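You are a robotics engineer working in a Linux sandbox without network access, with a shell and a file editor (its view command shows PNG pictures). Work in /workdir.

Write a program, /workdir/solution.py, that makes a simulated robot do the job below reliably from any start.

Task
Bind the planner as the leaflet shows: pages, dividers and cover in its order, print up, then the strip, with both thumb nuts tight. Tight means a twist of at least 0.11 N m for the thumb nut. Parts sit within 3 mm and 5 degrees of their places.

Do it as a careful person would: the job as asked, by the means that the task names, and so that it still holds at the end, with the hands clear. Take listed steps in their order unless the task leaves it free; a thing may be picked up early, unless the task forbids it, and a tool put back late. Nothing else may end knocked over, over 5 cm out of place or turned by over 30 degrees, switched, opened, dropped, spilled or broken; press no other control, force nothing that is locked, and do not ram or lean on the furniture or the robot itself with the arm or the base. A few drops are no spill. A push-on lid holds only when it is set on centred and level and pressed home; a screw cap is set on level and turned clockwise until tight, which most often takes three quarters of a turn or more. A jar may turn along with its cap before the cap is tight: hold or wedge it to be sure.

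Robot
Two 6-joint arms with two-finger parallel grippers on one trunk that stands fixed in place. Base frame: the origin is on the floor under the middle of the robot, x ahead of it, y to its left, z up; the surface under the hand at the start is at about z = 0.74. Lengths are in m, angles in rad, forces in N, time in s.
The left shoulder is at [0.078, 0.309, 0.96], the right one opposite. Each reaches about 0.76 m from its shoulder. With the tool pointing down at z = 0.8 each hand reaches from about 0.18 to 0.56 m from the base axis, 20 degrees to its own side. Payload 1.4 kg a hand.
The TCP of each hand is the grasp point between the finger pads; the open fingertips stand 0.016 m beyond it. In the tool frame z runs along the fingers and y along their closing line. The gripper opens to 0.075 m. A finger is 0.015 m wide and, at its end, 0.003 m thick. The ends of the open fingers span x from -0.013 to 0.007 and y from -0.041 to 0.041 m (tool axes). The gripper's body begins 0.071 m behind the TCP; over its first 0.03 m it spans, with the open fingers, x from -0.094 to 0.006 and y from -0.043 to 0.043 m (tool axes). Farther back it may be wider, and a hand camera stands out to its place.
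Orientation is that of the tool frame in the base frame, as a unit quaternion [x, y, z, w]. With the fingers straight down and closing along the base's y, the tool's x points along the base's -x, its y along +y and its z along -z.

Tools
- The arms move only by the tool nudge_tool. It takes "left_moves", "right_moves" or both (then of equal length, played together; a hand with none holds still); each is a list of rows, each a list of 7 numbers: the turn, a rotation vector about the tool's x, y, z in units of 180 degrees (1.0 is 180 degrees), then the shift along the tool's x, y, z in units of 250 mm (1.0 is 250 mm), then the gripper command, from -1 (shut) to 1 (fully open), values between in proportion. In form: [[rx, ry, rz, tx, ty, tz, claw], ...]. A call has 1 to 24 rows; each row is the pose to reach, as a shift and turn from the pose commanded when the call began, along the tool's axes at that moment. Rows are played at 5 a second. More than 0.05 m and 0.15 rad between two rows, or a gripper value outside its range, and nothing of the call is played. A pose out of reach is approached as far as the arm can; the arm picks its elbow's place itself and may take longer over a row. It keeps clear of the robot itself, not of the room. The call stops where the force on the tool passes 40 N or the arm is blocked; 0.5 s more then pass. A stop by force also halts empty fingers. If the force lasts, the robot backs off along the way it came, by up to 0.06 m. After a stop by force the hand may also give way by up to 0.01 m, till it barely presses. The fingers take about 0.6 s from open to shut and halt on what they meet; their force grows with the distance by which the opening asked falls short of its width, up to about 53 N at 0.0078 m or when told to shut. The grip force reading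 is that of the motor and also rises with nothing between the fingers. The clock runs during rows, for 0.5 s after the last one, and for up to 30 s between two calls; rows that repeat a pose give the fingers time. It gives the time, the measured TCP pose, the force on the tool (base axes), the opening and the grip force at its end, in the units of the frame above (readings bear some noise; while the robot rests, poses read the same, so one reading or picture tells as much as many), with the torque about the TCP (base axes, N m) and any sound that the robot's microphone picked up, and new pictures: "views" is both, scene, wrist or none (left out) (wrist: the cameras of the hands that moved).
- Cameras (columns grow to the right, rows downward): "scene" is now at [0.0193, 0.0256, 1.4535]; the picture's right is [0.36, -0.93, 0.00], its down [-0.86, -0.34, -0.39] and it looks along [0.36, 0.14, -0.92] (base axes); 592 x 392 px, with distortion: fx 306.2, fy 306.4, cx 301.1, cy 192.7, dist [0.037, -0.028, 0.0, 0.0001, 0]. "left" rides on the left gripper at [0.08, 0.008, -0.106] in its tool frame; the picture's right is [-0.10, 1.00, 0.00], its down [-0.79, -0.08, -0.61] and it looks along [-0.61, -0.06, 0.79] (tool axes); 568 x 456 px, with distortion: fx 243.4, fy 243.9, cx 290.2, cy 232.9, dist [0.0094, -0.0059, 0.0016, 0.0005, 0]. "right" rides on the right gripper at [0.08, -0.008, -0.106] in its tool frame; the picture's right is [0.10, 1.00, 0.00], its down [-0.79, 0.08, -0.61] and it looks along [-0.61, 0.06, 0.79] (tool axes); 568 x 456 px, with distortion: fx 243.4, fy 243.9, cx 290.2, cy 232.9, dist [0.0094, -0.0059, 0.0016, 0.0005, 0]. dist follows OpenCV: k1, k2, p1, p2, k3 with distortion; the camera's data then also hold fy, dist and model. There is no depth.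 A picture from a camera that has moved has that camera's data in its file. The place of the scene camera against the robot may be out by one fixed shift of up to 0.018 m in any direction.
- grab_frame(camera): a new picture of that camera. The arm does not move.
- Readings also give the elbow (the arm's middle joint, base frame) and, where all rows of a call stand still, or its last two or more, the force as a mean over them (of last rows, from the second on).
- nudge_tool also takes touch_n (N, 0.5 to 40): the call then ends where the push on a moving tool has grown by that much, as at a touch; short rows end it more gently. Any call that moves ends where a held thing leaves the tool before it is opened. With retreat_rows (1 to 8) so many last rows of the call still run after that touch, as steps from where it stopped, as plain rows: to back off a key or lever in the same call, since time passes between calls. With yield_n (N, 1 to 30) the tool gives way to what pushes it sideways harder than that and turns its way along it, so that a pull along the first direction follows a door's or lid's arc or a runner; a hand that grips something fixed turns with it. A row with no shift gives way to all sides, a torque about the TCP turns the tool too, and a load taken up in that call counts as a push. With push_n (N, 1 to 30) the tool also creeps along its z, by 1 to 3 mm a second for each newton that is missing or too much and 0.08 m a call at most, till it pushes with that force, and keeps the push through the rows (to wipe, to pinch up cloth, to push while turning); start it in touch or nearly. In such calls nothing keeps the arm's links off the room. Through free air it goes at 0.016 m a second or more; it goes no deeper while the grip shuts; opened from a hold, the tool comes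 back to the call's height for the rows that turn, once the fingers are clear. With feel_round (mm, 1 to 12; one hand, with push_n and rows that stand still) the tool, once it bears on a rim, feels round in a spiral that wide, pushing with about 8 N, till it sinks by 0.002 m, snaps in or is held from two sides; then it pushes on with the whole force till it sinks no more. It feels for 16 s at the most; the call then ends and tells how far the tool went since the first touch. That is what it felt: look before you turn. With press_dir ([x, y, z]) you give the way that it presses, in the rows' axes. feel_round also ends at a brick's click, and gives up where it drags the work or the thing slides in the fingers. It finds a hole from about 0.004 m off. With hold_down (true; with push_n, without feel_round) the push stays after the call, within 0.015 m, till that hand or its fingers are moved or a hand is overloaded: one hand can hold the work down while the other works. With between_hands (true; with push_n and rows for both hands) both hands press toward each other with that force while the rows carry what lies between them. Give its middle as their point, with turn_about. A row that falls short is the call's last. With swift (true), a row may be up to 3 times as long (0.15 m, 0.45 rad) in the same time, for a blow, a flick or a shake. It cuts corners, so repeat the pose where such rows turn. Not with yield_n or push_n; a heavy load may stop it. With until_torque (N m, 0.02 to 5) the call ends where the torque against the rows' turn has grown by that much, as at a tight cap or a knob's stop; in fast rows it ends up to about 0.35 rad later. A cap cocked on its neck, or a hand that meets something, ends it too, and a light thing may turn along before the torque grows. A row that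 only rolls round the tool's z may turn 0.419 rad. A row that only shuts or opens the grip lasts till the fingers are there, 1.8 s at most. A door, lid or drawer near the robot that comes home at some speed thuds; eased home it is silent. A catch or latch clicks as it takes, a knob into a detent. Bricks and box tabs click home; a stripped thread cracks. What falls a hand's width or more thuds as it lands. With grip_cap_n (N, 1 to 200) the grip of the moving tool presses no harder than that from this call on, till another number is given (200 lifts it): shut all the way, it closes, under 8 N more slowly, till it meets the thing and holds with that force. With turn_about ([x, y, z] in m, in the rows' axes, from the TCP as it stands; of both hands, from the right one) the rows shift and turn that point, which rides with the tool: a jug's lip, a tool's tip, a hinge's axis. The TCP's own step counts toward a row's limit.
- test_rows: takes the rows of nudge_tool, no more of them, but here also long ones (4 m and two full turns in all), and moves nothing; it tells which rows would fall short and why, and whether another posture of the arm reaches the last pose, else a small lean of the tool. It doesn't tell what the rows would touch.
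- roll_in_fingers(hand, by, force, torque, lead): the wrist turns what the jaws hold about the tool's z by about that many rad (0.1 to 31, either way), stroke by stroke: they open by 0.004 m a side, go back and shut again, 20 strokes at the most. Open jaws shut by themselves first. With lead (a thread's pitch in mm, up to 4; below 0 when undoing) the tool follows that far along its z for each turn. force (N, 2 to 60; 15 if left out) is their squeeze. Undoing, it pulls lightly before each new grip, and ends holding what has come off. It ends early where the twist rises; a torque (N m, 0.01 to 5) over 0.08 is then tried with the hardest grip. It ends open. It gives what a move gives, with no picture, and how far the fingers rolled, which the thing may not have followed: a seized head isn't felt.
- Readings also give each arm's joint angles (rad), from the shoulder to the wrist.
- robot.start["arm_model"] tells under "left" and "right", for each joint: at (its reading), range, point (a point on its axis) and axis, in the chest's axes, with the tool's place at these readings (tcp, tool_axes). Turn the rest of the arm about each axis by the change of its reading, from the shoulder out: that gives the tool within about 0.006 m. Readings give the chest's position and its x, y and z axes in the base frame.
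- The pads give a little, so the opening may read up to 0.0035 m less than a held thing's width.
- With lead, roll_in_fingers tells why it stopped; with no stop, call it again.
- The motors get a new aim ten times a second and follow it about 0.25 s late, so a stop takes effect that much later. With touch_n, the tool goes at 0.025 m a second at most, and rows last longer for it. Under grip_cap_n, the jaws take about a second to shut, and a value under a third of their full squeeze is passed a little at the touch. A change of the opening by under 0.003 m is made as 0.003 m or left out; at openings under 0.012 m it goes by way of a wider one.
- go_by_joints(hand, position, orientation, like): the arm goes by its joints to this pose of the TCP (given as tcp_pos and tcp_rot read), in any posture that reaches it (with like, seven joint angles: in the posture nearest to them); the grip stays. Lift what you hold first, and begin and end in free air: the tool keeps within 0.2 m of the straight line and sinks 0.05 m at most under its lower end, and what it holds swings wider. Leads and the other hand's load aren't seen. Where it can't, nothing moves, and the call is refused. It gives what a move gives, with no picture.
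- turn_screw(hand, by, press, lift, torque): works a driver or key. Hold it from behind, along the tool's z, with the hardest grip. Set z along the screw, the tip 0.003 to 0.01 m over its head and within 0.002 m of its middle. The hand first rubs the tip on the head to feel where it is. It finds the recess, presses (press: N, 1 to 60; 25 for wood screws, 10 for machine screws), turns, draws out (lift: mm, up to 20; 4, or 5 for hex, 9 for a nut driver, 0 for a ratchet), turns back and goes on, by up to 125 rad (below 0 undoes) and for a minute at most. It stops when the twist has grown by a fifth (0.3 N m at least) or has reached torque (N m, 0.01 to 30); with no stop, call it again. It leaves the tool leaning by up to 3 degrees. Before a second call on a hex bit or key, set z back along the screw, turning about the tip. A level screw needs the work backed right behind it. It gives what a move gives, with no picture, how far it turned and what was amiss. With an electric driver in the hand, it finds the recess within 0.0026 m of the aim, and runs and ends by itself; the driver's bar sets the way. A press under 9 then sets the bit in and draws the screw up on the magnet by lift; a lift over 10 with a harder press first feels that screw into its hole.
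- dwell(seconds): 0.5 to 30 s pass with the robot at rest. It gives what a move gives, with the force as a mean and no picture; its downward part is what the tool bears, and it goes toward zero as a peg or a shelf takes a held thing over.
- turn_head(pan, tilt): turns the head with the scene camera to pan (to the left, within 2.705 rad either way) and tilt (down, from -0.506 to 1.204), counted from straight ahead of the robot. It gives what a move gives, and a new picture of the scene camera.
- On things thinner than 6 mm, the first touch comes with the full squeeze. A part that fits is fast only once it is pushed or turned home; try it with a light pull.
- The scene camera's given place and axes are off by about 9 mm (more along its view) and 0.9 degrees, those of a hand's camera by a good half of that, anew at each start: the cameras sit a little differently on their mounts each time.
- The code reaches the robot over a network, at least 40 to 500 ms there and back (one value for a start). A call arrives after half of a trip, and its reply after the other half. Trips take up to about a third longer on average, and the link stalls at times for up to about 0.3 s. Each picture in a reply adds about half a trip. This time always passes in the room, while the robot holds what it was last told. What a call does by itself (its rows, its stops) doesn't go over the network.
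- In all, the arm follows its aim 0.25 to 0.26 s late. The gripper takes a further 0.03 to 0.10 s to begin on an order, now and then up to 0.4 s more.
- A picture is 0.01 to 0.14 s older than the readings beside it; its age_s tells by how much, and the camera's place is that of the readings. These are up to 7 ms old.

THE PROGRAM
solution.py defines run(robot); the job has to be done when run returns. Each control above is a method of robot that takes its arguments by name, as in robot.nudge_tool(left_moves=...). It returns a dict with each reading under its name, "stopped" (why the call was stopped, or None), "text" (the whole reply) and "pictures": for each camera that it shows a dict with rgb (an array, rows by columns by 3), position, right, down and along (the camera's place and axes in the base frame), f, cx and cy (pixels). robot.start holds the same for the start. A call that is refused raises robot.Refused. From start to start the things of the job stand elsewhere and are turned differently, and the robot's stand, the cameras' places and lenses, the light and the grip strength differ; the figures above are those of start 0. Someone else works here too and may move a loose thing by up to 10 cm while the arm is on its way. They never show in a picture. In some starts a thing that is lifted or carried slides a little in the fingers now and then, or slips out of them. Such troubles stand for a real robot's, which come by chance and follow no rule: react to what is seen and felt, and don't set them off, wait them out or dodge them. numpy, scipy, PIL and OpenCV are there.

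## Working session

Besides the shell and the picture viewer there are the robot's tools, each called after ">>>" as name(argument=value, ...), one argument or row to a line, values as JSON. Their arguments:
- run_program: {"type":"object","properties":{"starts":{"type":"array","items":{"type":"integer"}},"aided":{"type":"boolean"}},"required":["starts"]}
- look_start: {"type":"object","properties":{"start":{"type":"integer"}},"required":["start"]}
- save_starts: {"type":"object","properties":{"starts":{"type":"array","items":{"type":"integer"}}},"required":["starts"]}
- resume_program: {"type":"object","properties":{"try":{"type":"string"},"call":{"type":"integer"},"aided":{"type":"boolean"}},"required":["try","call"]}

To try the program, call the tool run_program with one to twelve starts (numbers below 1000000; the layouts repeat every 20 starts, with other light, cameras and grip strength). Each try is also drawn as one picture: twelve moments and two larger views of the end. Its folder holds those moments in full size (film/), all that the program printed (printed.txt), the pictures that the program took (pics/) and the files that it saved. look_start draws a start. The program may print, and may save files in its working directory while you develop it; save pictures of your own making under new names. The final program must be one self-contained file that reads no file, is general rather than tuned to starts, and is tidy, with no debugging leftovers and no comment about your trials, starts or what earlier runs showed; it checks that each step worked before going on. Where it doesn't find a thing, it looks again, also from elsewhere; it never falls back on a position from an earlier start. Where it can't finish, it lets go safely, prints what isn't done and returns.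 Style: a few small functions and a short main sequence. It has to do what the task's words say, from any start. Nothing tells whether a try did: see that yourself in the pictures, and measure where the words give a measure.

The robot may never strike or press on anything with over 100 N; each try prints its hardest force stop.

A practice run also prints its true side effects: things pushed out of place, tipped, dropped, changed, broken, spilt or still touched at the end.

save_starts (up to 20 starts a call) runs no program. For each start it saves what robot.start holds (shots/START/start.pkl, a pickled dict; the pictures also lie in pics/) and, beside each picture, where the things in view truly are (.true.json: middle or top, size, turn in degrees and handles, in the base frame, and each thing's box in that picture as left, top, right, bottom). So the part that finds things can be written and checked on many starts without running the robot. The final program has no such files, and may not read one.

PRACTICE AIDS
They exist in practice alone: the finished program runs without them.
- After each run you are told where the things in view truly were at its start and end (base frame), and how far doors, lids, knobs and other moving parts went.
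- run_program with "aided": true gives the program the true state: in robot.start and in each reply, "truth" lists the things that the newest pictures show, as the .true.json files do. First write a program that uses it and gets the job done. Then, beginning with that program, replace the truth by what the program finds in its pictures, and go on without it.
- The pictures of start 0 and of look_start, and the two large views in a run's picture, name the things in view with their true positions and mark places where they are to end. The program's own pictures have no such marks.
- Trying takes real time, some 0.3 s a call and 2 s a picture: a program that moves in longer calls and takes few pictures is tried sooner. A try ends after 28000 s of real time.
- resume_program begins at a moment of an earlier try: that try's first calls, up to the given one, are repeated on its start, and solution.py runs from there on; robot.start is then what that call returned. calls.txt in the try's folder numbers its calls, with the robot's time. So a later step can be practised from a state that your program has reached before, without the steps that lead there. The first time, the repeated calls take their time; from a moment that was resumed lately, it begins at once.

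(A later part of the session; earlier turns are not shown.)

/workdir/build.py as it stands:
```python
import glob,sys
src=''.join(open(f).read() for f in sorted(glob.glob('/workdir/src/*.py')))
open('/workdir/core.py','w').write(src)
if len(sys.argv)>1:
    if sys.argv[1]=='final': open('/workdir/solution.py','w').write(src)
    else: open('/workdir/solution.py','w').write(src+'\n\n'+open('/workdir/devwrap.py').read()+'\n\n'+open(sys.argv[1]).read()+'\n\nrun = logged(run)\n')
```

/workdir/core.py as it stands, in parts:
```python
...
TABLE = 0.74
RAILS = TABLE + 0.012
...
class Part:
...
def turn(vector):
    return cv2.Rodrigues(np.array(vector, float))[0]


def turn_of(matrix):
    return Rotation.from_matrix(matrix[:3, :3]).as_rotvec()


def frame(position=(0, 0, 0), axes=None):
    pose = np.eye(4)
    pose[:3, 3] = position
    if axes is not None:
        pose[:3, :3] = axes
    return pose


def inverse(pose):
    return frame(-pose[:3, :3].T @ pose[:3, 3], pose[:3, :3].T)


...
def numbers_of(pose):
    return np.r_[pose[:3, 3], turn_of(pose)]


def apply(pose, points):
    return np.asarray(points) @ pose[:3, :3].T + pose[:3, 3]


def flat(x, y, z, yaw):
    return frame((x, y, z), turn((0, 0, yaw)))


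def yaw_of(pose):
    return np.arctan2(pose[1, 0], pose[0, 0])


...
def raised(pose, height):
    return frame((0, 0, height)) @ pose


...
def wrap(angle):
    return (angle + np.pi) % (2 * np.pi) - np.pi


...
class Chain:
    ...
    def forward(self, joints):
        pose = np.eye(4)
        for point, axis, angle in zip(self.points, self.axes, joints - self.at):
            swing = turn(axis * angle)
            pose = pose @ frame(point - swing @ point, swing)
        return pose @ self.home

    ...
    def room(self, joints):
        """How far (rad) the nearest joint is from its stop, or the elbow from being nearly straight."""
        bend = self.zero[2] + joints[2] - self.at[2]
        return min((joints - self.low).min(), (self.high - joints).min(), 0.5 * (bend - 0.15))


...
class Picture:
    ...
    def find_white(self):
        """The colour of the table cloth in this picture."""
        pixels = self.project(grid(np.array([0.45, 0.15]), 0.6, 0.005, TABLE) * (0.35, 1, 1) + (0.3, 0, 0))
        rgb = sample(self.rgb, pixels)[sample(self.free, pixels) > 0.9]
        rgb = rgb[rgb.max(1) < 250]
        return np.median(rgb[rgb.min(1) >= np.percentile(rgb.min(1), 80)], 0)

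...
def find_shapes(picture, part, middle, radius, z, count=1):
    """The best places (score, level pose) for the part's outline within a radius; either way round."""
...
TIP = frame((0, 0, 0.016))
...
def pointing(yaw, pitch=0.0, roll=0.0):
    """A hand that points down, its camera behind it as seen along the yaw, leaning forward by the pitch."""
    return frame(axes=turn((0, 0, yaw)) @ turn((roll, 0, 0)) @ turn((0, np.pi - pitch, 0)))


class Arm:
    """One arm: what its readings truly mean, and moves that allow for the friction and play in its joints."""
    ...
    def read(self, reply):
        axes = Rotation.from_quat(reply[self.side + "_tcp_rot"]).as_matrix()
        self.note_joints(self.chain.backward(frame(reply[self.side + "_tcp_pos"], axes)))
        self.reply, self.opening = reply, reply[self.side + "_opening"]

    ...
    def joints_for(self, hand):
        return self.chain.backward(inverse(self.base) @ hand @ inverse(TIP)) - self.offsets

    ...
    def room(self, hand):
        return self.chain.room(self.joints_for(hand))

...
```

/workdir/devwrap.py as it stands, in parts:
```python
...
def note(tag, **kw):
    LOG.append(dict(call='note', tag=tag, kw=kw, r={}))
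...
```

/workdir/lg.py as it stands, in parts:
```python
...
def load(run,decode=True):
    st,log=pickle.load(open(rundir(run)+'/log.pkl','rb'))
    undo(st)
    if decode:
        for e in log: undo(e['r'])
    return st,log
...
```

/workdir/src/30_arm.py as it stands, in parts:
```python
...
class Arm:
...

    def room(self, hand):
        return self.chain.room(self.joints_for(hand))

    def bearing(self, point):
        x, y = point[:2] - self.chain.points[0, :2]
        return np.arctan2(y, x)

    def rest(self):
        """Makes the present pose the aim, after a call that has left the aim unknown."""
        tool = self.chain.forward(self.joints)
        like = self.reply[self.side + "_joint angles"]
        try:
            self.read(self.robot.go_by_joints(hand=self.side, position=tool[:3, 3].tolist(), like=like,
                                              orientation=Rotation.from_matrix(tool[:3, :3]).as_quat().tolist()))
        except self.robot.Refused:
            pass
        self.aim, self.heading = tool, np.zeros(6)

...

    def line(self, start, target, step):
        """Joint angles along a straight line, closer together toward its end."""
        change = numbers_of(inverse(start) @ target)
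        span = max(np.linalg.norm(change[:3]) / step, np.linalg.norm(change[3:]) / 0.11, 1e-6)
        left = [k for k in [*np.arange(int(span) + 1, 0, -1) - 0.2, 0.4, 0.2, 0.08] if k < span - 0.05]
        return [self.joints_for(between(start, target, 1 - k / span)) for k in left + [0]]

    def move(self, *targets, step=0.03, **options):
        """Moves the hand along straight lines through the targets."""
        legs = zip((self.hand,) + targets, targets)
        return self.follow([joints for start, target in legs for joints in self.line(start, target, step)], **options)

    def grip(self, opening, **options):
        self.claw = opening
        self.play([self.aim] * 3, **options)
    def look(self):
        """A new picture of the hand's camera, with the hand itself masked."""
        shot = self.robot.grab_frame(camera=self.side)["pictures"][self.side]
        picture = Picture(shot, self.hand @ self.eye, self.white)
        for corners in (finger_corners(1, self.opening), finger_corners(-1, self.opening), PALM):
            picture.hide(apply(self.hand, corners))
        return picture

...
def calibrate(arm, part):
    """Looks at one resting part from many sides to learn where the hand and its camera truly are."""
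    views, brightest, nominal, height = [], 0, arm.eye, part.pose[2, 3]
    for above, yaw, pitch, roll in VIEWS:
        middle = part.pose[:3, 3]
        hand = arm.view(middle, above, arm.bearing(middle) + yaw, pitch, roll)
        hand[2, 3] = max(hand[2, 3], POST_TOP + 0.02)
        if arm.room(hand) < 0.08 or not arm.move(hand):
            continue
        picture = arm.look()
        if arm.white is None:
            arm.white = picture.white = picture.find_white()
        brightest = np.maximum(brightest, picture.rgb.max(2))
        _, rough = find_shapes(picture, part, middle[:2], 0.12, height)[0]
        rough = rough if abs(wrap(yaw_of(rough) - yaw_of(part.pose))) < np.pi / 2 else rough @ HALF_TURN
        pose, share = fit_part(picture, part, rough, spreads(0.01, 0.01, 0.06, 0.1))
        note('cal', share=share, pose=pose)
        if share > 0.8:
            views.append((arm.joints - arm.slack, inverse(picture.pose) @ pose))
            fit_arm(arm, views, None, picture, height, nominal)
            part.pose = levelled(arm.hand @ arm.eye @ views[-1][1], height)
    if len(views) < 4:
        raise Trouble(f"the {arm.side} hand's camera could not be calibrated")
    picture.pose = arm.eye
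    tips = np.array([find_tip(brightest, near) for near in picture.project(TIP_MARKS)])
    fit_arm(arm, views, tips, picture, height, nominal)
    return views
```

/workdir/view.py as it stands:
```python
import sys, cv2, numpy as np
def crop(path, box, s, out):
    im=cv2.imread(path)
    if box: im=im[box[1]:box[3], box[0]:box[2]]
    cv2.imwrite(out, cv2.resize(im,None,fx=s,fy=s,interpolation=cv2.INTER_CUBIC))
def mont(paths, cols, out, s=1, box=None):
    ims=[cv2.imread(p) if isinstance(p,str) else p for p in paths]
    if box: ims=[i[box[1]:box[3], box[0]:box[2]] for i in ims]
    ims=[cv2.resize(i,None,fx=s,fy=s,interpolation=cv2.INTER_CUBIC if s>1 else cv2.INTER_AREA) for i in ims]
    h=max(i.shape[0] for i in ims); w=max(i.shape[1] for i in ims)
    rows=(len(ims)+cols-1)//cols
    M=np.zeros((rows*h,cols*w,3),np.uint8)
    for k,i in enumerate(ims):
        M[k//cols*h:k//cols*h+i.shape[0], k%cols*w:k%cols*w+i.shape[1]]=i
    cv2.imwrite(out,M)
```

>>> run_program(
  starts=[14,7],
  aided=true,
)

```text
start 14: the program ran to its end; ended at 232 s after 112 calls; force stops 0; side effects: none; picture: runs/013_start14/film.png
truly, at the start (base frame, m): planner back cover middle [0.452, 0.223, 0.764], turned -16.0 degrees; green page block middle [0.4, 0.48, 0.756], turned 15.0 degrees; green divider middle [0.384, -0.157, 0.753], turned 1.0 degrees; yellow page block middle [0.423, 0.395, 0.756], turned 15.0 degrees; yellow divider middle [0.379, 0.019, 0.753], turned 1.0 degrees; pink page block middle [0.377, 0.565, 0.756], turned 15.0 degrees; pink divider middle [0.382, -0.069, 0.753], turned 1.0 degrees; planner front cover middle [0.545, 0.52, 0.753], turned -75.0 degrees; binding strip middle [0.53, -0.116, 0.754], turned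 -89.0 degrees; thumb nut middle [0.52, 0.038, 0.751], turned -151.0 degrees; thumb nut middle [0.565, 0.041, 0.751], turned 17.0 degrees; brown divider tray middle [0.434, -0.068, 0.746], turned -89.0 degrees; grey page tray middle [0.453, 0.495, 0.746], turned -75.0 degrees
truly, at the end (base frame, m): planner back cover middle [0.452, 0.223, 0.764], turned -16.0 degrees; green page block middle [0.4, 0.48, 0.756], turned 15.0 degrees; green divider middle [0.384, -0.157, 0.753], turned 1.0 degrees; yellow page block middle [0.423, 0.395, 0.756], turned 15.0 degrees; yellow divider middle [0.379, 0.019, 0.753], turned 1.0 degrees; pink page block middle [0.377, 0.565, 0.756], turned 15.0 degrees; pink divider middle [0.382, -0.069, 0.753], turned 1.0 degrees; planner front cover middle [0.545, 0.52, 0.753], turned -75.0 degrees; binding strip middle [0.53, -0.116, 0.754], turned -89.0 degrees; thumb nut middle [0.52, 0.038, 0.751], turned -151.0 degrees; thumb nut middle [0.565, 0.041, 0.751], turned 17.0 degrees; brown divider tray middle [0.434, -0.068, 0.746], turned -89.0 degrees; grey page tray middle [0.453, 0.495, 0.746], turned -75.0 degrees; planner leaflet middle [0.791, 0.198, 0.873], turned -91.0 degrees
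sign 1 [ 5.5 16.5 17.8 11.9  8.5  9.8]
k  0.5  0.0  0.0  0.0 -0.3 -0.6 -0.6 -0.6  0.0  0.6  0.6  0.0 -0.6  0.0
0 -0.1 -1.2 -1.1 -1.1 -1.7 -2.3 -2.3 -2.5 -2.5 -1.1 -1.1 -1.5 -4.3 -3.7
1 -0.3 -2.1 -2.4 -2.4 -2.4 -2.7 -3.0 -3.2 -1.8 -0.7 -0.9 -0.6 -1.3 -1.2
2  0.1 -1.1 -1.6 -1.6 -2.0 -0.6 -1.1 -1.8 -0.8 -1.5 -1.4  0.4  0.8 -0.4
3  0.3 -1.2 -1.4 -1.4 -1.8 -0.1 -0.3 -0.8  0.7 -1.1 -0.7  0.8  1.6  0.5
4 -0.3 -2.0 -2.0 -2.0 -2.2 -2.3 -2.3 -2.4 -2.6 -2.2 -2.2 -2.4 -5.3 -2.9
5 -2.1 -1.0 -0.9 -0.9 -1.4 -2.0 -2.0 -2.2 -2.2 -0.8 -0.8 -1.2 -5.7 -3.3
sign -1 [ 4.4 28.5 15.6 11.6  6.1  7.2]
k  0.5  0.0  0.0  0.0 -0.3 -0.6 -0.6 -0.6  0.0  0.6  0.6  0.0 -0.6  0.0
0 -0.6 -1.7 -2.6 -2.4 -2.1 -5.3 -5.3 -5.3 -1.5  0.3  0.5 -1.9 -5.0 -2.1
1 -1.7 -1.7 -0.4 -0.3 -0.5 -0.3 -0.6 -0.6 -2.2 -1.0 -0.6  0.2  0.1 -1.1
2 -0.5  1.1  3.2  3.3  3.5  3.8  3.3  3.3  0.8  0.3  0.9  4.1  4.5  1.9
3 -0.7  0.7  3.4  3.4  4.0  3.8  3.7  3.7  1.0 -0.8 -0.6  3.6  4.1  1.0
4  0.1  0.1 -2.6 -2.6 -0.3 -3.1 -3.0 -3.0 -0.2  0.5  0.6 -1.9 -2.7 -0.0
5 -0.6  0.3 -2.3 -2.0 -0.0 -3.0 -2.9 -2.9 -1.5  2.2  2.4  2.4 -0.6 -0.1
fast mean [-0.1  0.4 -0.2  0.5] sd [0.65 0.67 0.55 1.72] [ 25.  15.  47. -63.  26.  64.]
mid mean [ 0.4 -0.5  0.1  0.2] sd [0.71 0.35 0.66 2.08] [ 25.  15.  47. -63.  26.  64.]
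slow mean [ 0.1  0.4 -0.2  3.3] sd [0.47 0.43 0.51 1.62] [ 15.   9.  28. -37.  16.  38.]
ease mean [1.1 0.4 0.1 2.7] sd [0.57 0.55 0.24 0.99] [ 25.  15.  47. -63.  26.  64.]
long mean [ 0.2  0.  -0.4  1.2] sd [0.63 0.46 0.5  1.87] [  60.   27.  129. -161.   65.  158.]
calls 112 cpu 1

start 7: the program ran to its end; ended at 234 s after 112 calls; force stops 0; side effects: none; picture: runs/013_start7/film.png
truly, at the start (base frame, m): planner back cover middle [0.523, 0.269, 0.764], turned 169.0 degrees; green page block middle [0.414, 0.591, 0.756], turned -8.0 degrees; green divider middle [0.416, -0.074, 0.753], turned 5.0 degrees; yellow page block middle [0.402, 0.504, 0.756], turned -8.0 degrees; yellow divider middle [0.4, 0.101, 0.753], turned 5.0 degrees; pink page block middle [0.427, 0.678, 0.756], turned -8.0 degrees; pink divider middle [0.408, 0.013, 0.753], turned 5.0 degrees; planner front cover middle [0.563, 0.57, 0.753], turned -98.0 degrees; binding strip middle [0.559, -0.023, 0.754], turned -85.0 degrees; thumb nut middle [0.523, 0.15, 0.751], turned -2.0 degrees; thumb nut middle [0.582, 0.11, 0.751], turned -147.0 degrees; brown divider tray middle [0.46, 0.018, 0.746], turned -85.0 degrees
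truly, at the end (base frame, m): planner back cover middle [0.523, 0.269, 0.764], turned 169.0 degrees; green page block middle [0.414, 0.591, 0.756], turned -8.0 degrees; green divider middle [0.416, -0.074, 0.753], turned 5.0 degrees; yellow page block middle [0.402, 0.504, 0.756], turned -8.0 degrees; yellow divider middle [0.4, 0.101, 0.753], turned 5.0 degrees; pink page block middle [0.427, 0.678, 0.756], turned -8.0 degrees; pink divider middle [0.408, 0.013, 0.753], turned 5.0 degrees; planner front cover middle [0.563, 0.57, 0.753], turned -98.0 degrees; binding strip middle [0.559, -0.023, 0.754], turned -85.0 degrees; thumb nut middle [0.523, 0.15, 0.751], turned -2.0 degrees; thumb nut middle [0.582, 0.11, 0.751], turned -147.0 degrees; brown divider tray middle [0.46, 0.018, 0.746], turned -85.0 degrees; planner leaflet middle [0.758, 0.308, 0.873], turned -91.0 degrees; grey page tray middle [0.469, 0.584, 0.746], turned -98.0 degrees
sign 1 [ 6.1 16.5 15.8  8.4 13.1 11.9]
k  0.5  0.0  0.0  0.0 -0.3 -0.6 -0.6 -0.6  0.0  0.6  0.6  0.0 -0.6  0.0
0 -0.2 -1.5 -1.5 -1.5 -2.3 -2.2 -2.1 -2.1 -1.5  0.2  0.0 -0.7 -2.4 -1.6
1 -0.4 -0.5 -0.5 -0.5 -0.1 -1.0 -1.3 -1.6 -0.0  0.3 -0.6 -0.5 -2.0 -0.4
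2 -0.6 -0.4 -0.4 -0.4  0.3 -4.9 -5.3 -5.8 -3.2 -3.2 -2.7 -2.5 -5.0 -2.3
3 -0.2 -0.1 -0.1 -0.1  0.4 -4.1 -4.3 -4.5 -1.2 -1.5 -0.1 -0.0 -3.3  0.0
4 -0.1 -2.3 -2.3 -2.3 -0.6 -2.5 -2.5 -2.5 -0.6 -0.2 -0.5 -0.4 -2.6 -0.6
5 -0.2 -1.2 -1.2 -1.2 -2.2 -1.9 -1.8 -1.8 -1.4  0.2 -1.9 -0.7 -2.1 -1.5
sign -1 [ 0.3 22.4 11.7  7.7  5.7  2.9]
k  0.5  0.0  0.0  0.0 -0.3 -0.6 -0.6 -0.6  0.0  0.6  0.6  0.0 -0.6  0.0
0 -0.8 -1.6 -1.6 -1.6 -2.9 -5.0 -5.0 -5.0 -1.8 -0.6 -0.6 -2.4 -4.8 -3.6
1 -1.5 -1.4 -1.4 -1.4 -1.4 -1.7 -1.7 -1.7 -1.4 -1.2 -1.0 -1.0 -1.0 -1.3
2 -0.2 -0.1 -0.1 -0.1 -0.0 -0.5 -0.5 -0.5 -0.0  0.4  0.2  0.6  0.2 -0.4
3 -1.1 -1.1 -1.1 -1.1 -1.1 -1.2 -1.2 -1.2 -1.3 -0.9 -1.3 -0.9 -1.6 -1.8
4 -2.0 -2.2 -2.2 -2.2 -2.3 -4.5 -4.5 -4.5 -4.2 -1.9 -1.9 -2.1 -4.7 -4.4
5 -0.7 -1.6 -1.6 -1.6 -0.8 -0.4 -0.4 -0.4 -1.4 -0.5 -0.5 -0.3 -2.3 -1.2
fast mean [-1.7 -0.2 -0.1 -0. ] sd [0.8  0.5  0.52 1.19] [ 25.  15.  47. -63.  26.  64.]
mid mean [-0.4  0.1  0.4 -2.7] sd [0.46 0.46 0.58 1.19] [ 25.  15.  47. -63.  26.  64.]
slow mean [-0.   0.1  0.4 -3.5] sd [0.35 0.73 0.4  2.64] [ 15.   9.  28. -37.  16.  38.]
ease mean [0.6 1.1 1.  0.9] sd [0.68 0.52 0.77 1.23] [ 25.  15.  47. -63.  26.  64.]
long mean [0.1 0.5 0.1 1.7] sd [0.76 0.78 0.48 1.28] [  60.   27.  129. -161.   65.  158.]
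calls 112 cpu 1
```

```bash
cd /workdir
cat > t9.py <<'EOF'
from core import *; import pickle,json
np.set_printoptions(precision=3, suppress=True, linewidth=180)
class R: pass
for s in range(20):
    rb=R(); rb.start=pickle.load(open(f'shots/{s}/start.pkl','rb'))
    T=json.load(open(f'shots/{s}/pics/000_scene.true.json'))['things']; tr={t['name']:t for t in T}
    arms=[Arm(rb,h) for h in ('left','right')]
    out=[]
    for n,k in (('planner front cover','fc'),('binding strip','st'),('pink page block','pP'),('green divider','gD'),('planner back cover','bc')):
        if n not in tr: out.append(k+' ?'); continue
        t=tr[n]; P=flat(*t['centre'][:2],.749 if k!='bc' else .74,np.radians(t['yaw']))
        txt=k
        for a in arms:
            best=None
            for lean in (0,.06,-.06,.12,-.12,.2,-.2,.3,-.3,.4,-.4):
                for pitch in (.26,.4,.52,.65):
                    for flip in (0,np.pi):
                        H=P@flat(0,0,0,flip)@frame((-.026,0,0))@pointing(0,pitch,lean)
                        if best is None and min(a.room(H),a.room(raised(H,.04)))>.06: best=(lean,pitch)
            txt+=' '+('   --    ' if best is None else '%+.2f/%.2f'%best)
        out.append(txt)
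    print('%2d'%s,' | '.join(out),[t['centre'][:2] for t in T if t['name']=='thumb nut'])
print(arms[0].chain.low,arms[0].chain.high,arms[0].chain.zero,arms[0].chain.at,arms[0].chain.links)
EOF
python3 t9.py
```

```text
 0 fc +0.00/0.26    --     | st +0.00/0.52 +0.00/0.26 | pP +0.00/0.26    --     | gD +0.00/0.52 +0.00/0.26 | bc +0.00/0.26 +0.12/0.26 [[0.454, -0.062], [0.308, 0.03]]
 1 fc +0.00/0.26    --     | st +0.40/0.65 +0.00/0.26 | pP +0.00/0.26    --     | gD -0.20/0.65 +0.00/0.26 | bc +0.00/0.26    --     [[0.35, 0.032], [0.522, -0.031]]
 2 fc +0.00/0.26    --     | st +0.30/0.65 +0.00/0.26 | pP +0.00/0.26    --     | gD -0.30/0.52 +0.00/0.26 | bc +0.00/0.26 +0.00/0.26 [[0.526, -0.072], [0.512, -0.022]]
 3 fc -0.12/0.26    --     | st    --     -0.06/0.26 | pP +0.00/0.26    --     | gD -0.40/0.65 +0.00/0.26 | bc +0.00/0.26 +0.00/0.26 [[0.402, -0.018], [0.593, -0.019]]
 4 fc -0.06/0.65    --     | st +0.20/0.65 -0.20/0.52 | pP +0.00/0.26    --     | gD +0.00/0.26 +0.00/0.26 | bc +0.00/0.26    --     [[0.533, -0.169], [0.572, 0.162]]
 5 fc +0.00/0.26    --     | st +0.30/0.65 +0.00/0.26 | pP +0.00/0.26    --     | gD -0.06/0.65 +0.00/0.26 | bc +0.00/0.26 +0.12/0.65 [[0.511, -0.014], [0.551, -0.032]]
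 6 fc +0.00/0.26    --     | st +0.20/0.65 +0.00/0.26 | pP +0.00/0.26    --     | gD +0.00/0.52 +0.00/0.26 | bc +0.00/0.26    --     [[0.582, -0.001], [0.511, 0.046]]
 7 fc +0.00/0.40    --     | st +0.00/0.65 +0.00/0.65 | pP +0.00/0.26    --     | gD +0.00/0.26 +0.00/0.26 | bc +0.00/0.26    --     [[0.523, 0.15], [0.582, 0.11]]
 8 fc +0.00/0.26    --     | st +0.00/0.65 +0.00/0.26 | pP +0.00/0.26    --     | gD +0.00/0.26 +0.00/0.26 | bc +0.00/0.26 +0.00/0.52 [[0.53, -0.024], [0.47, -0.011]]
 9 fc +0.00/0.26    --     | st +0.30/0.65 +0.00/0.26 | pP +0.00/0.26    --     | gD -0.20/0.65 +0.00/0.26 | bc +0.00/0.26 +0.06/0.65 [[0.42, -0.332], [0.491, -0.07]]
10 fc +0.00/0.26    --     | st +0.00/0.26 +0.00/0.26 | pP +0.00/0.26    --     | gD +0.00/0.26 +0.00/0.26 | bc +0.00/0.26 -0.40/0.65 [[0.406, 0.065], [0.464, 0.132]]
11 fc +0.00/0.26    --     | st +0.06/0.65 +0.00/0.26 | pP +0.00/0.26    --     | gD -0.20/0.52 +0.00/0.26 | bc +0.00/0.26 +0.00/0.26 [[0.261, -0.335], [0.403, -0.148]]
12 fc +0.00/0.26    --     | st +0.00/0.26 +0.00/0.26 | pP +0.00/0.26    --     | gD +0.00/0.26 +0.00/0.26 | bc +0.00/0.26 -0.30/0.65 [[0.443, 0.062], [0.416, 0.124]]
13 fc +0.00/0.26    --     | st +0.00/0.26 +0.00/0.26 | pP +0.00/0.26    --     | gD +0.00/0.26 +0.00/0.26 | bc +0.00/0.26    --     [[0.521, 0.108], [0.505, 0.184]]
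14 fc +0.00/0.52    --     | st +0.06/0.65 +0.00/0.26 | pP +0.00/0.26    --     | gD +0.00/0.40 +0.00/0.26 | bc +0.00/0.26 +0.40/0.52 [[0.52, 0.038], [0.565, 0.041]]
15 fc +0.00/0.26    --     | st +0.20/0.65 +0.00/0.26 | pP +0.00/0.26    --     | gD -0.12/0.52 +0.00/0.26 | bc +0.00/0.26 +0.00/0.52 [[0.418, 0.033], [0.474, -0.028]]
16 fc +0.00/0.26    --     | st +0.20/0.65 +0.00/0.26 | pP +0.00/0.26    --     | gD +0.00/0.52 +0.00/0.26 | bc +0.00/0.26 +0.00/0.65 [[0.578, -0.002], [0.548, 0.081]]
17 fc +0.00/0.26    --     | st +0.00/0.40 +0.00/0.26 | pP +0.00/0.26    --     | gD +0.00/0.26 +0.00/0.26 | bc +0.00/0.26 -0.20/0.40 [[0.432, -0.015], [0.472, 0.002]]
18 fc +0.00/0.26    --     | st +0.12/0.65 +0.00/0.26 | pP +0.00/0.26    --     | gD -0.06/0.52 +0.00/0.26 | bc +0.00/0.26 +0.00/0.65 [[0.461, -0.059], [0.531, -0.011]]
19 fc +0.00/0.26    --     | st +0.12/0.65 +0.00/0.26 | pP +0.00/0.26    --     | gD -0.06/0.65 +0.00/0.26 | bc +0.00/0.26 +0.00/0.40 [[0.402, 0.031], [0.506, -0.085]]
[-2.583 -1.536  0.035 -1.536  0.035 -2.059] [3.019 2.059 3.054 1.536 3.107 2.059] [ 0.476  0.111  1.339  1.691  0.011 -0.466] [-0.476  0.11   1.58   1.451  1.582 -0.466] [0.02  0.264 0.252 0.074]
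```

```bash
cd /workdir && cat > t5.py <<'EOF'
from core import *; from lg import *
np.set_printoptions(precision=3, suppress=True, linewidth=160)
class R: pass
for run in ('010_start1','010_start2','010_start5'):
  st,log=load(run,False); rb=R(); rb.start=st
  for side in ('left','right'):
    a=Arm(rb,side); L=[]
    for e in log:
      if e['call']=='nudge_tool' and side+'_moves' in e['kw']:
        a.read(e['r']); H=a.hand; c=(H@a.eye)[:3,3]; w=apply(H@inverse(TIP),a.chain.wrist); o=a.chain.points[0,:2]
        L.append((np.linalg.norm(c[:2]-o),c[2],np.linalg.norm(w[:2]-o),np.linalg.norm(H[:2,3]-o),H[2,3],*a.joints,'out of' in e['r']['text']))
    L=np.array(L); print(run,side); print(L[np.argsort(L[:,0])[:2]]); print(L[L[:,-1]>0])
a=Arm(rb,'left')
for rc,h,p in ((.17,.33,0),(.2,.33,0),(.2,.3,0),(.3,.33,.25),(.28,.33,.25),(.25,.35,.3)):
    H=pointing(0,p); H[:3,3]=np.array((.06+rc,.3,.74+h))-H[:3,:3]@a.eye[:3,3]; print(rc,h,p,H[:3,3],a.joints_for(H),a.room(H))
EOF
python3 t5.py
```

```text
010_start1 left
[[ 0.159  0.994  0.235  0.288  0.93  -0.387 -0.272  2.244  0.645  1.467 -0.038  0.   ]
 [ 0.173  0.972  0.186  0.264  0.912 -0.399 -0.489  2.501  0.519  1.437 -0.71   0.   ]]
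[]
010_start1 right
[[ 0.125  1.046  0.243  0.204  0.924  0.276 -0.106  2.082  1.146  1.568  0.27   0.   ]
 [ 0.191  0.99   0.214  0.291  0.931  0.584 -0.373  2.352  0.573  1.754  0.797  0.   ]]
[]
010_start2 left
[[ 0.083  0.972  0.097  0.175  0.912 -0.144 -0.965  2.651  0.82   1.573 -0.5    0.   ]
 [ 0.088  0.988  0.167  0.219  0.922 -0.156 -0.568  2.444  0.75   1.604  0.134  1.   ]]
[[ 0.088  0.988  0.167  0.219  0.922 -0.156 -0.568  2.444  0.75   1.604  0.134  1.   ]]
010_start2 right
[[ 0.109  1.043  0.232  0.191  0.921  0.106 -0.146  2.129  1.14   1.569  0.103  0.   ]
 [ 0.125  0.992  0.14   0.218  0.933  0.583 -0.721  2.504  0.762  1.749  0.789  0.   ]]
[]
010_start5 left
[[ 0.142  0.994  0.216  0.272  0.93  -0.285 -0.357  2.31   0.644  1.512  0.044  0.   ]
 [ 0.148  0.973  0.17   0.248  0.912 -0.272 -0.571  2.54   0.549  1.506 -0.604  0.   ]]
[]
010_start5 right
[[ 0.126  1.046  0.242  0.203  0.924  0.296 -0.107  2.084  1.148  1.57   0.29   0.   ]
 [ 0.171  0.997  0.259  0.29   0.922  0.23  -0.136  2.156  0.73   1.274 -0.113  0.   ]]
[]
0.17 0.33 0 [0.308 0.293 0.948] [0.025 0.079 1.808 1.254 1.571 0.025] 0.28140202397956005
0.2 0.33 0 [0.338 0.293 0.948] [0.023 0.193 1.678 1.271 1.571 0.023] 0.26523334717103153
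0.2 0.3 0 [0.338 0.293 0.918] [0.023 0.206 1.781 1.154 1.571 0.023] 0.38226073103338587
0.3 0.33 0.25 [0.466 0.293 0.971] [0.018 0.452 1.23  1.21  1.575 0.018] 0.3257784297967268
0.28 0.33 0.25 [0.446 0.293 0.971] [0.019 0.365 1.353 1.174 1.575 0.019] 0.36205131964113146
0.25 0.35 0.3 [0.421 0.293 0.996] [0.021 0.22  1.445 1.176 1.577 0.02 ] 0.3599138881043209
```

```bash
cd /workdir && python3 - <<'EOF'
s=open('src/30_arm.py').read()
a=s.index('    def room(self, hand):'); b=s.index('    def rest(self):')
s=s[:a]+'''    def polar(self, point):
        """Bearing and distance of a point from the arm's first axis."""
        x, y = point[:2] - self.chain.points[0, :2]
        return np.arctan2(y, x), np.hypot(x, y)

    def spot(self, bearing, distance, z):
        return np.r_[self.chain.points[0, :2] + distance * np.array([np.cos(bearing), np.sin(bearing)]), z]

    def room(self, hand):
        """How far (rad) the pose is from the joints' stops and from bringing the camera to the arm's foot."""
        return min(self.chain.room(self.joints_for(hand)), 5 * (self.polar((hand @ self.eye)[:3, 3])[1] - 0.085))

'''+s[b:]
a=s.index('    def line(self'); b=s.index('    def move(self')
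s=s[:a]+'''    def line(self, start, target, step):
        """Joint angles on the way round the arm's foot to the target, closer together toward the end."""
        ends = []
        for hand in (start, target):
            (bearing, distance), yaw = self.polar(hand[:3, 3]), yaw_of(hand @ pointing(0))
            lean = turn_of(flat(0, 0, 0, -yaw) @ hand @ pointing(0))
            ends.append(np.r_[bearing, distance, hand[2, 3], bearing + wrap(yaw - bearing), lean])
        change = ends[1] - ends[0]
        span = max(np.linalg.norm(change[:3] * (ends[0][1], 1, 1)) / step, np.linalg.norm(change[3:]) / 0.11, 1e-6)
        left = [k for k in [*np.arange(int(span) + 1, 0, -1) - 0.2, 0.4, 0.2, 0.08] if k < span - 0.05]
        ways = [ends[1] - change * k / span for k in left + [0]]
        return [self.joints_for(frame(self.spot(*w[:3]), turn((0, 0, w[3])) @ turn(w[4:])) @ pointing(0)) for w in ways]

'''+s[b:]
s=s.replace('Moves the hand along straight lines through the targets.','Moves the hand through the targets.')
s=s.replace('arm.bearing(middle)','arm.polar(middle)[0]')
open('src/30_arm.py','w').write(s)
EOF
cat > e4.py <<'EOF'
def survey_pose(arm, bearing, distance, pitch):
    axes = pointing(bearing, pitch)[:3, :3]
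    return frame(arm.spot(bearing, distance, TABLE + 0.33) - axes @ arm.eye[:3, 3], axes)

def run(robot):
    arms = [Arm(robot, 'left'), Arm(robot, 'right')]
    for arm, sg in zip(arms, (1, -1)):
        arm.rest(); arm.move(frame(arm.spot(sg * .7, .28, .95)) @ pointing(sg * .7))
    note('parked'); robot.grab_frame(camera='scene')
    for arm, sg, parts in zip(arms, (1, -1), ([('green page block', 'pale green', .008), ('yellow page block', 'pale yellow', .008), ('pink page block', 'pale pink', .008)],
                                             [('green divider', 'green', .002), ('pink divider', 'pink', .002), ('yellow divider', 'yellow', .002)])):
        parts = [Part(*p) for p in parts]
        arm.move(survey_pose(arm, .4, .22, .1)); note('first')
        pic = arm.look(); arm.white = pic.white = pic.find_white()
        found = []
        for p in parts:
            sc, p.pose = find_shapes(pic, p, arm.spot(.4, .36, 0)[:2], .25, RAILS + p.thick)[0]
            found.append((sc - 2 * abs(arm.polar(p.pose[:3, 3])[1] - .36), sc, p))
        _, sc, part = max(found, key=lambda f: f[0])
        print(arm.side, part.name, [round(f[1], 2) for f in found], 'white', arm.white)
        views = calibrate(arm, part)
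        print('cal', len(views), arm.offsets * 1000, arm.base[:3, 3] * 1000)
        for b, d, p in ((-.25, .17, 0), (.55, .17, 0), (.65, .29, .25), (-.15, .29, .25)) if sg > 0 else ((0, .17, 0), (.8, .17, 0), (.75, .29, .25), (.05, .29, .25)):
            arm.move(survey_pose(arm, b, d, p))
            note('survey', side=arm.side, hand=arm.hand, eye=arm.eye, white=arm.white); arm.look()
        if sg > 0:
            for z, pitch in ((.75, .26), (.80, .26), (.75, 0)):
                out = []
                for r in np.arange(.23, .14, -.01):
                    H = frame(arm.spot(0, r, z)) @ pointing(0, pitch)
                    s = numbers_of(inverse(arm.aim) @ arm.chain.forward(arm.joints_for(H)))
                    t = robot.test_rows(left_moves=[[*map(float, s[3:] / np.pi), *map(float, s[:3] / .25), 1]])['text']
                    out.append('%.3f:%s' % (arm.polar((H @ arm.eye)[:3, 3])[1], 'X' if 'short' in t.split('\n')[0] and 'none' not in t.split('\n')[0] else 'ok'))
                    if r > .225 or r < .155: print(t[:200])
                print(z, pitch, out)
        arm.move(frame(arm.spot(sg * .7, .28, .95)) @ pointing(sg * .7))
EOF
python3 build.py e4.py
```

```text
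(no output)
```

>>> run_program(
  starts=[4],
  aided=true,
)

```text
start 4: the program ran to its end; ended at 178 s after 86 calls; force stops 0; side effects: none; picture: runs/014_start4/film.png
truly, at the start (base frame, m): planner back cover middle [0.454, 0.277, 0.764], turned -169.0 degrees; green page block middle [0.461, 0.568, 0.756], turned -8.0 degrees; green divider middle [0.458, -0.051, 0.753], turned 0.0 degrees; yellow page block middle [0.449, 0.481, 0.756], turned -8.0 degrees; yellow divider middle [0.458, 0.125, 0.753], turned 0.0 degrees; pink page block middle [0.474, 0.655, 0.756], turned -8.0 degrees; pink divider middle [0.458, 0.037, 0.753], turned 0.0 degrees; planner front cover middle [0.61, 0.547, 0.753], turned -98.0 degrees; binding strip middle [0.605, -0.013, 0.754], turned -90.0 degrees; thumb nut middle [0.533, -0.169, 0.747], turned 173.0 degrees; thumb nut middle [0.572, 0.162, 0.751], turned -19.0 degrees; grey page tray middle [0.516, 0.561, 0.746], turned -98.0 degrees
truly, at the end (base frame, m): planner back cover middle [0.454, 0.277, 0.764], turned -169.0 degrees; green page block middle [0.461, 0.568, 0.756], turned -8.0 degrees; green divider middle [0.458, -0.051, 0.753], turned 0.0 degrees; yellow page block middle [0.449, 0.481, 0.756], turned -8.0 degrees; yellow divider middle [0.458, 0.125, 0.753], turned 0.0 degrees; pink page block middle [0.474, 0.655, 0.756], turned -8.0 degrees; pink divider middle [0.458, 0.037, 0.753], turned 0.0 degrees; planner front cover middle [0.61, 0.547, 0.753], turned -98.0 degrees; binding strip middle [0.605, -0.013, 0.754], turned -90.0 degrees; thumb nut middle [0.533, -0.169, 0.747], turned 173.0 degrees; thumb nut middle [0.572, 0.162, 0.751], turned -19.0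 degrees; grey page tray middle [0.516, 0.561, 0.746], turned -98.0 degrees
left yellow page block [0.82, 0.91, 0.48] white [212.6875 210.6416 212.5938]
cal 6 [  0.      -3.7029   0.2862 -52.8294  17.3764  14.2918] [-10.8983  -8.2603  -1.1124]
every row is in reach
left hand would fall short: row 1 (row 1: the arm would meet the robot's body; short by 0.037 m and 0.017 rad; no clear posture reaches the last pose from here; it does with the tool turned by [0.0, 0
0.75 0.26 ['0.124:ok', '0.114:X', '0.104:X', '0.094:X', '0.084:X', '0.074:X', '0.065:X', '0.055:X', '0.045:X']
every row is in reach
left hand would fall short: row 1 (row 1: the arm would meet the robot's body; short by 0.064 m and 0.035 rad; no clear posture reaches the last pose from here; it does with the tool turned by [-0.506
0.8 0.26 ['0.124:ok', '0.114:ok', '0.104:ok', '0.094:ok', '0.084:ok', '0.074:ok', '0.065:X', '0.055:X', '0.045:X']
every row is in reach
every row is in reach
0.75 0 ['0.153:ok', '0.143:ok', '0.133:ok', '0.123:ok', '0.113:ok', '0.103:ok', '0.093:ok', '0.083:ok', '0.073:ok']
right green divider [0.91, 0.45, 0.26] white [215.     202.1064 190.3037]
cal 8 [  0.       6.0187   3.3364  18.0628 -37.2257  11.2655] [ 9.0763 -2.3625 -1.1078]
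calls 86 cpu 38
```

```bash
cd /workdir && python3 lg.py 014 l | tr '\n' ';'; python3 lg.py 014 0,1,12,13,14,15,16,27,28,29,30
```

```text
0 5 parked scene;1 7 first left;2 9 first left;3 11 cal left;4 13 cal left;5 15 cal left;6 17 cal left;7 19 cal left;8 21 cal left;9 23 cal left;10 25 survey left;11 27 survey left;12 29 survey left;13 31 survey left;14 61 first right;15 63 first right;16 65 cal right;17 67 cal right;18 69 cal right;19 71 cal right;20 73 cal right;21 75 cal right;22 77 cal right;23 79 survey right;24 81 survey right;25 83 survey right;26 85 survey right;Traceback (most recent call last):
  File "/workdir/lg.py", line 30, in <module>
    P=eval('P[%s]'%sys.argv[2]) if ':' in sys.argv[2] else [P[int(i)] for i in sys.argv[2].split(',')]
                                                            ~^^^^^^^^
IndexError: list index out of range
```

View /workdir/v/b.png

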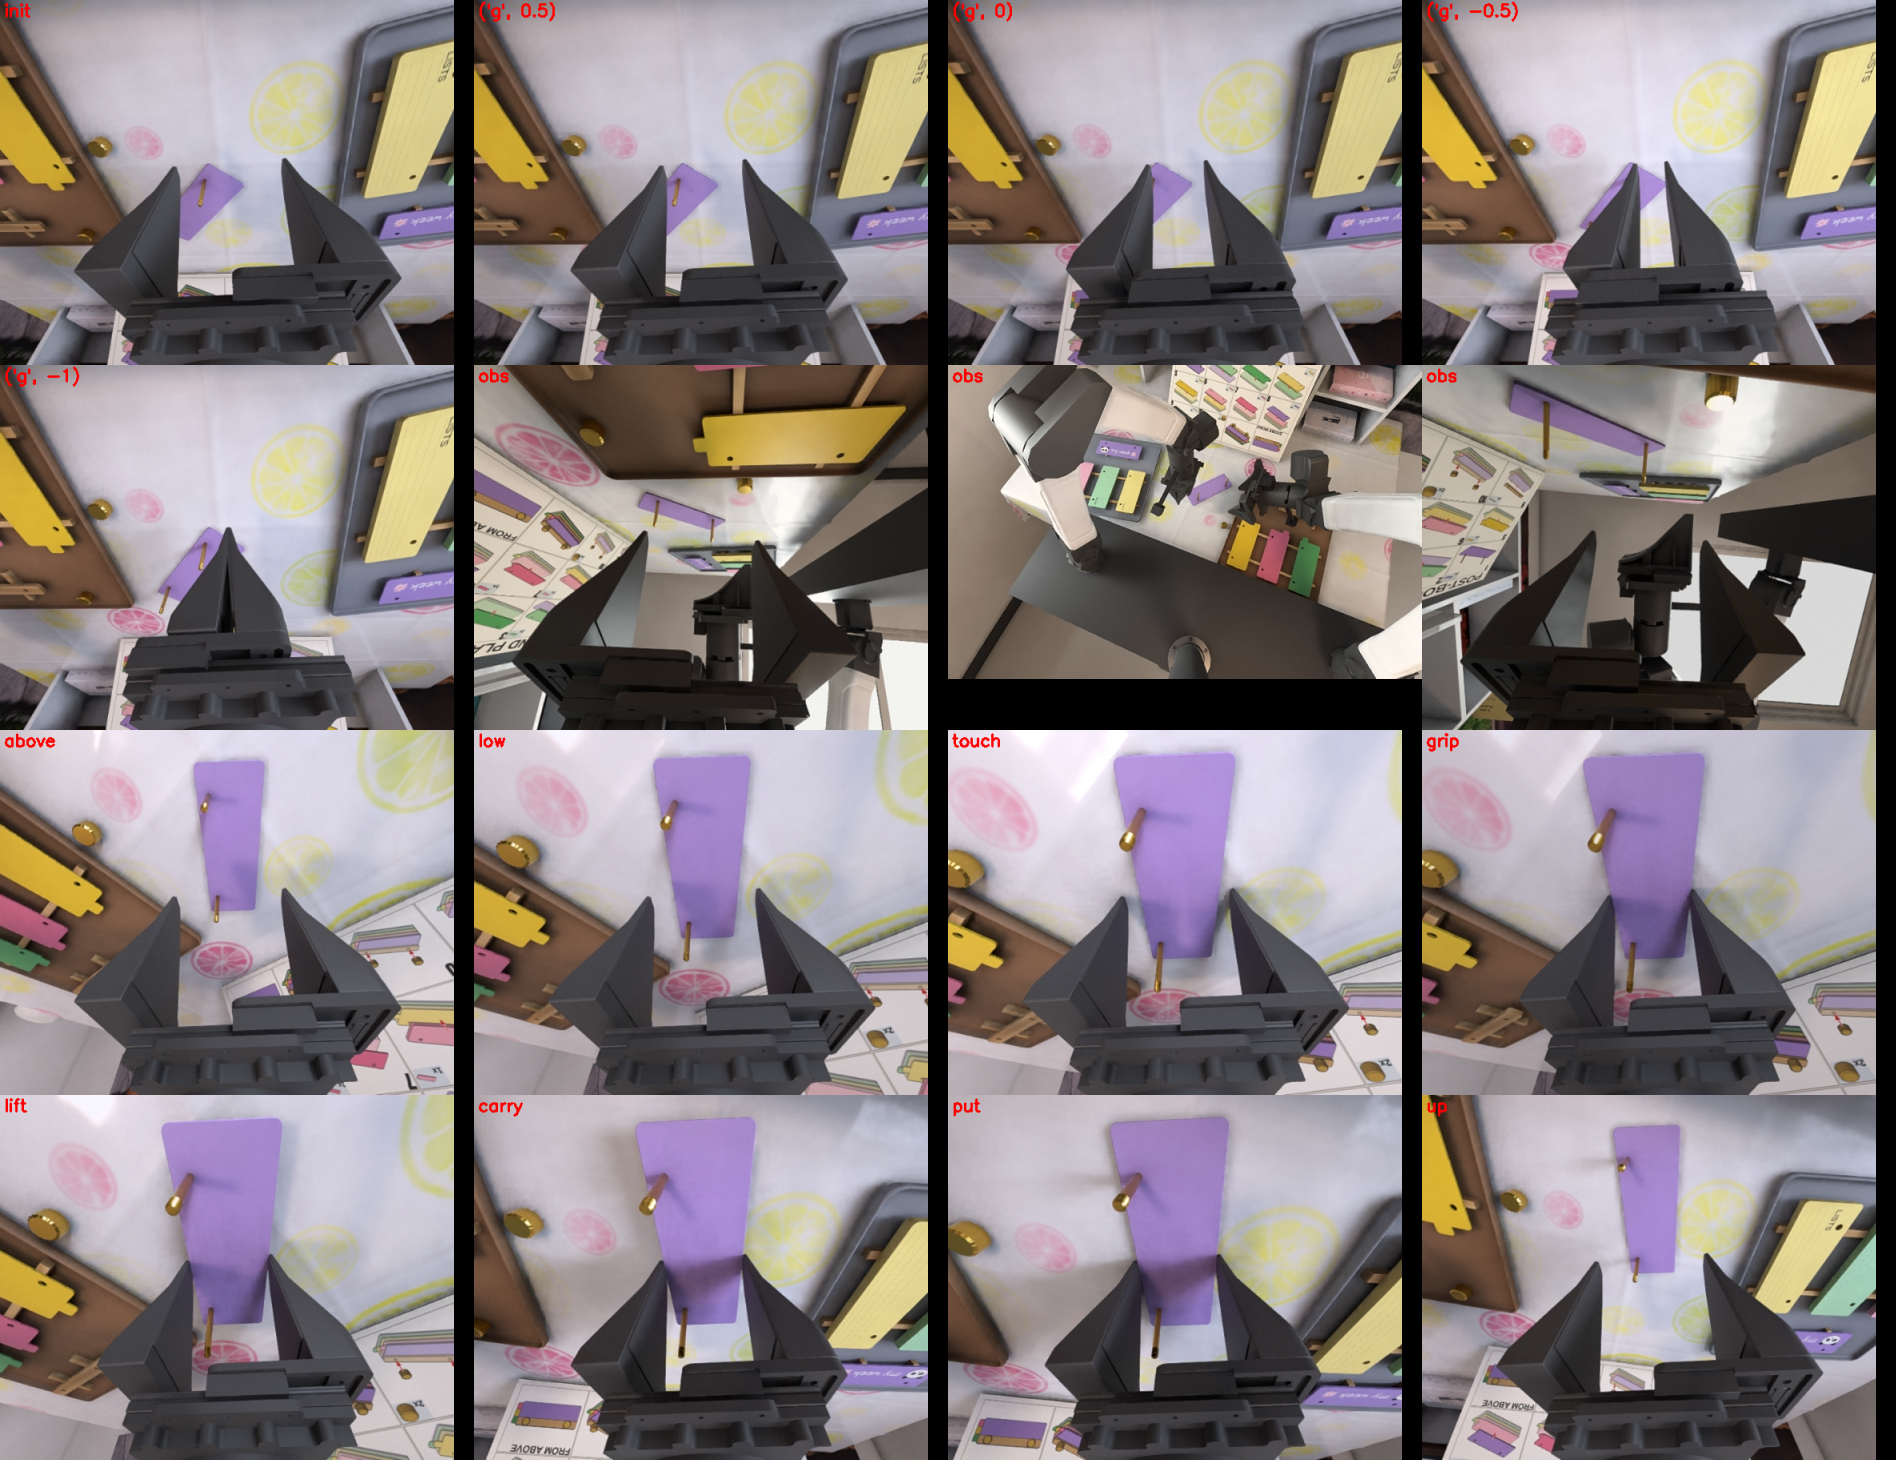

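```bash
cd /workdir && sed -i "s/for i in sys.argv\[2\].split(',')\]/for i in sys.argv[2].split(',') if int(i)<len(P)]/" lg.py && rm v/b.png && python3 lg.py 014 0,1,10,11,12,13,14,23,24,25,26
```

```text
(no output)
```

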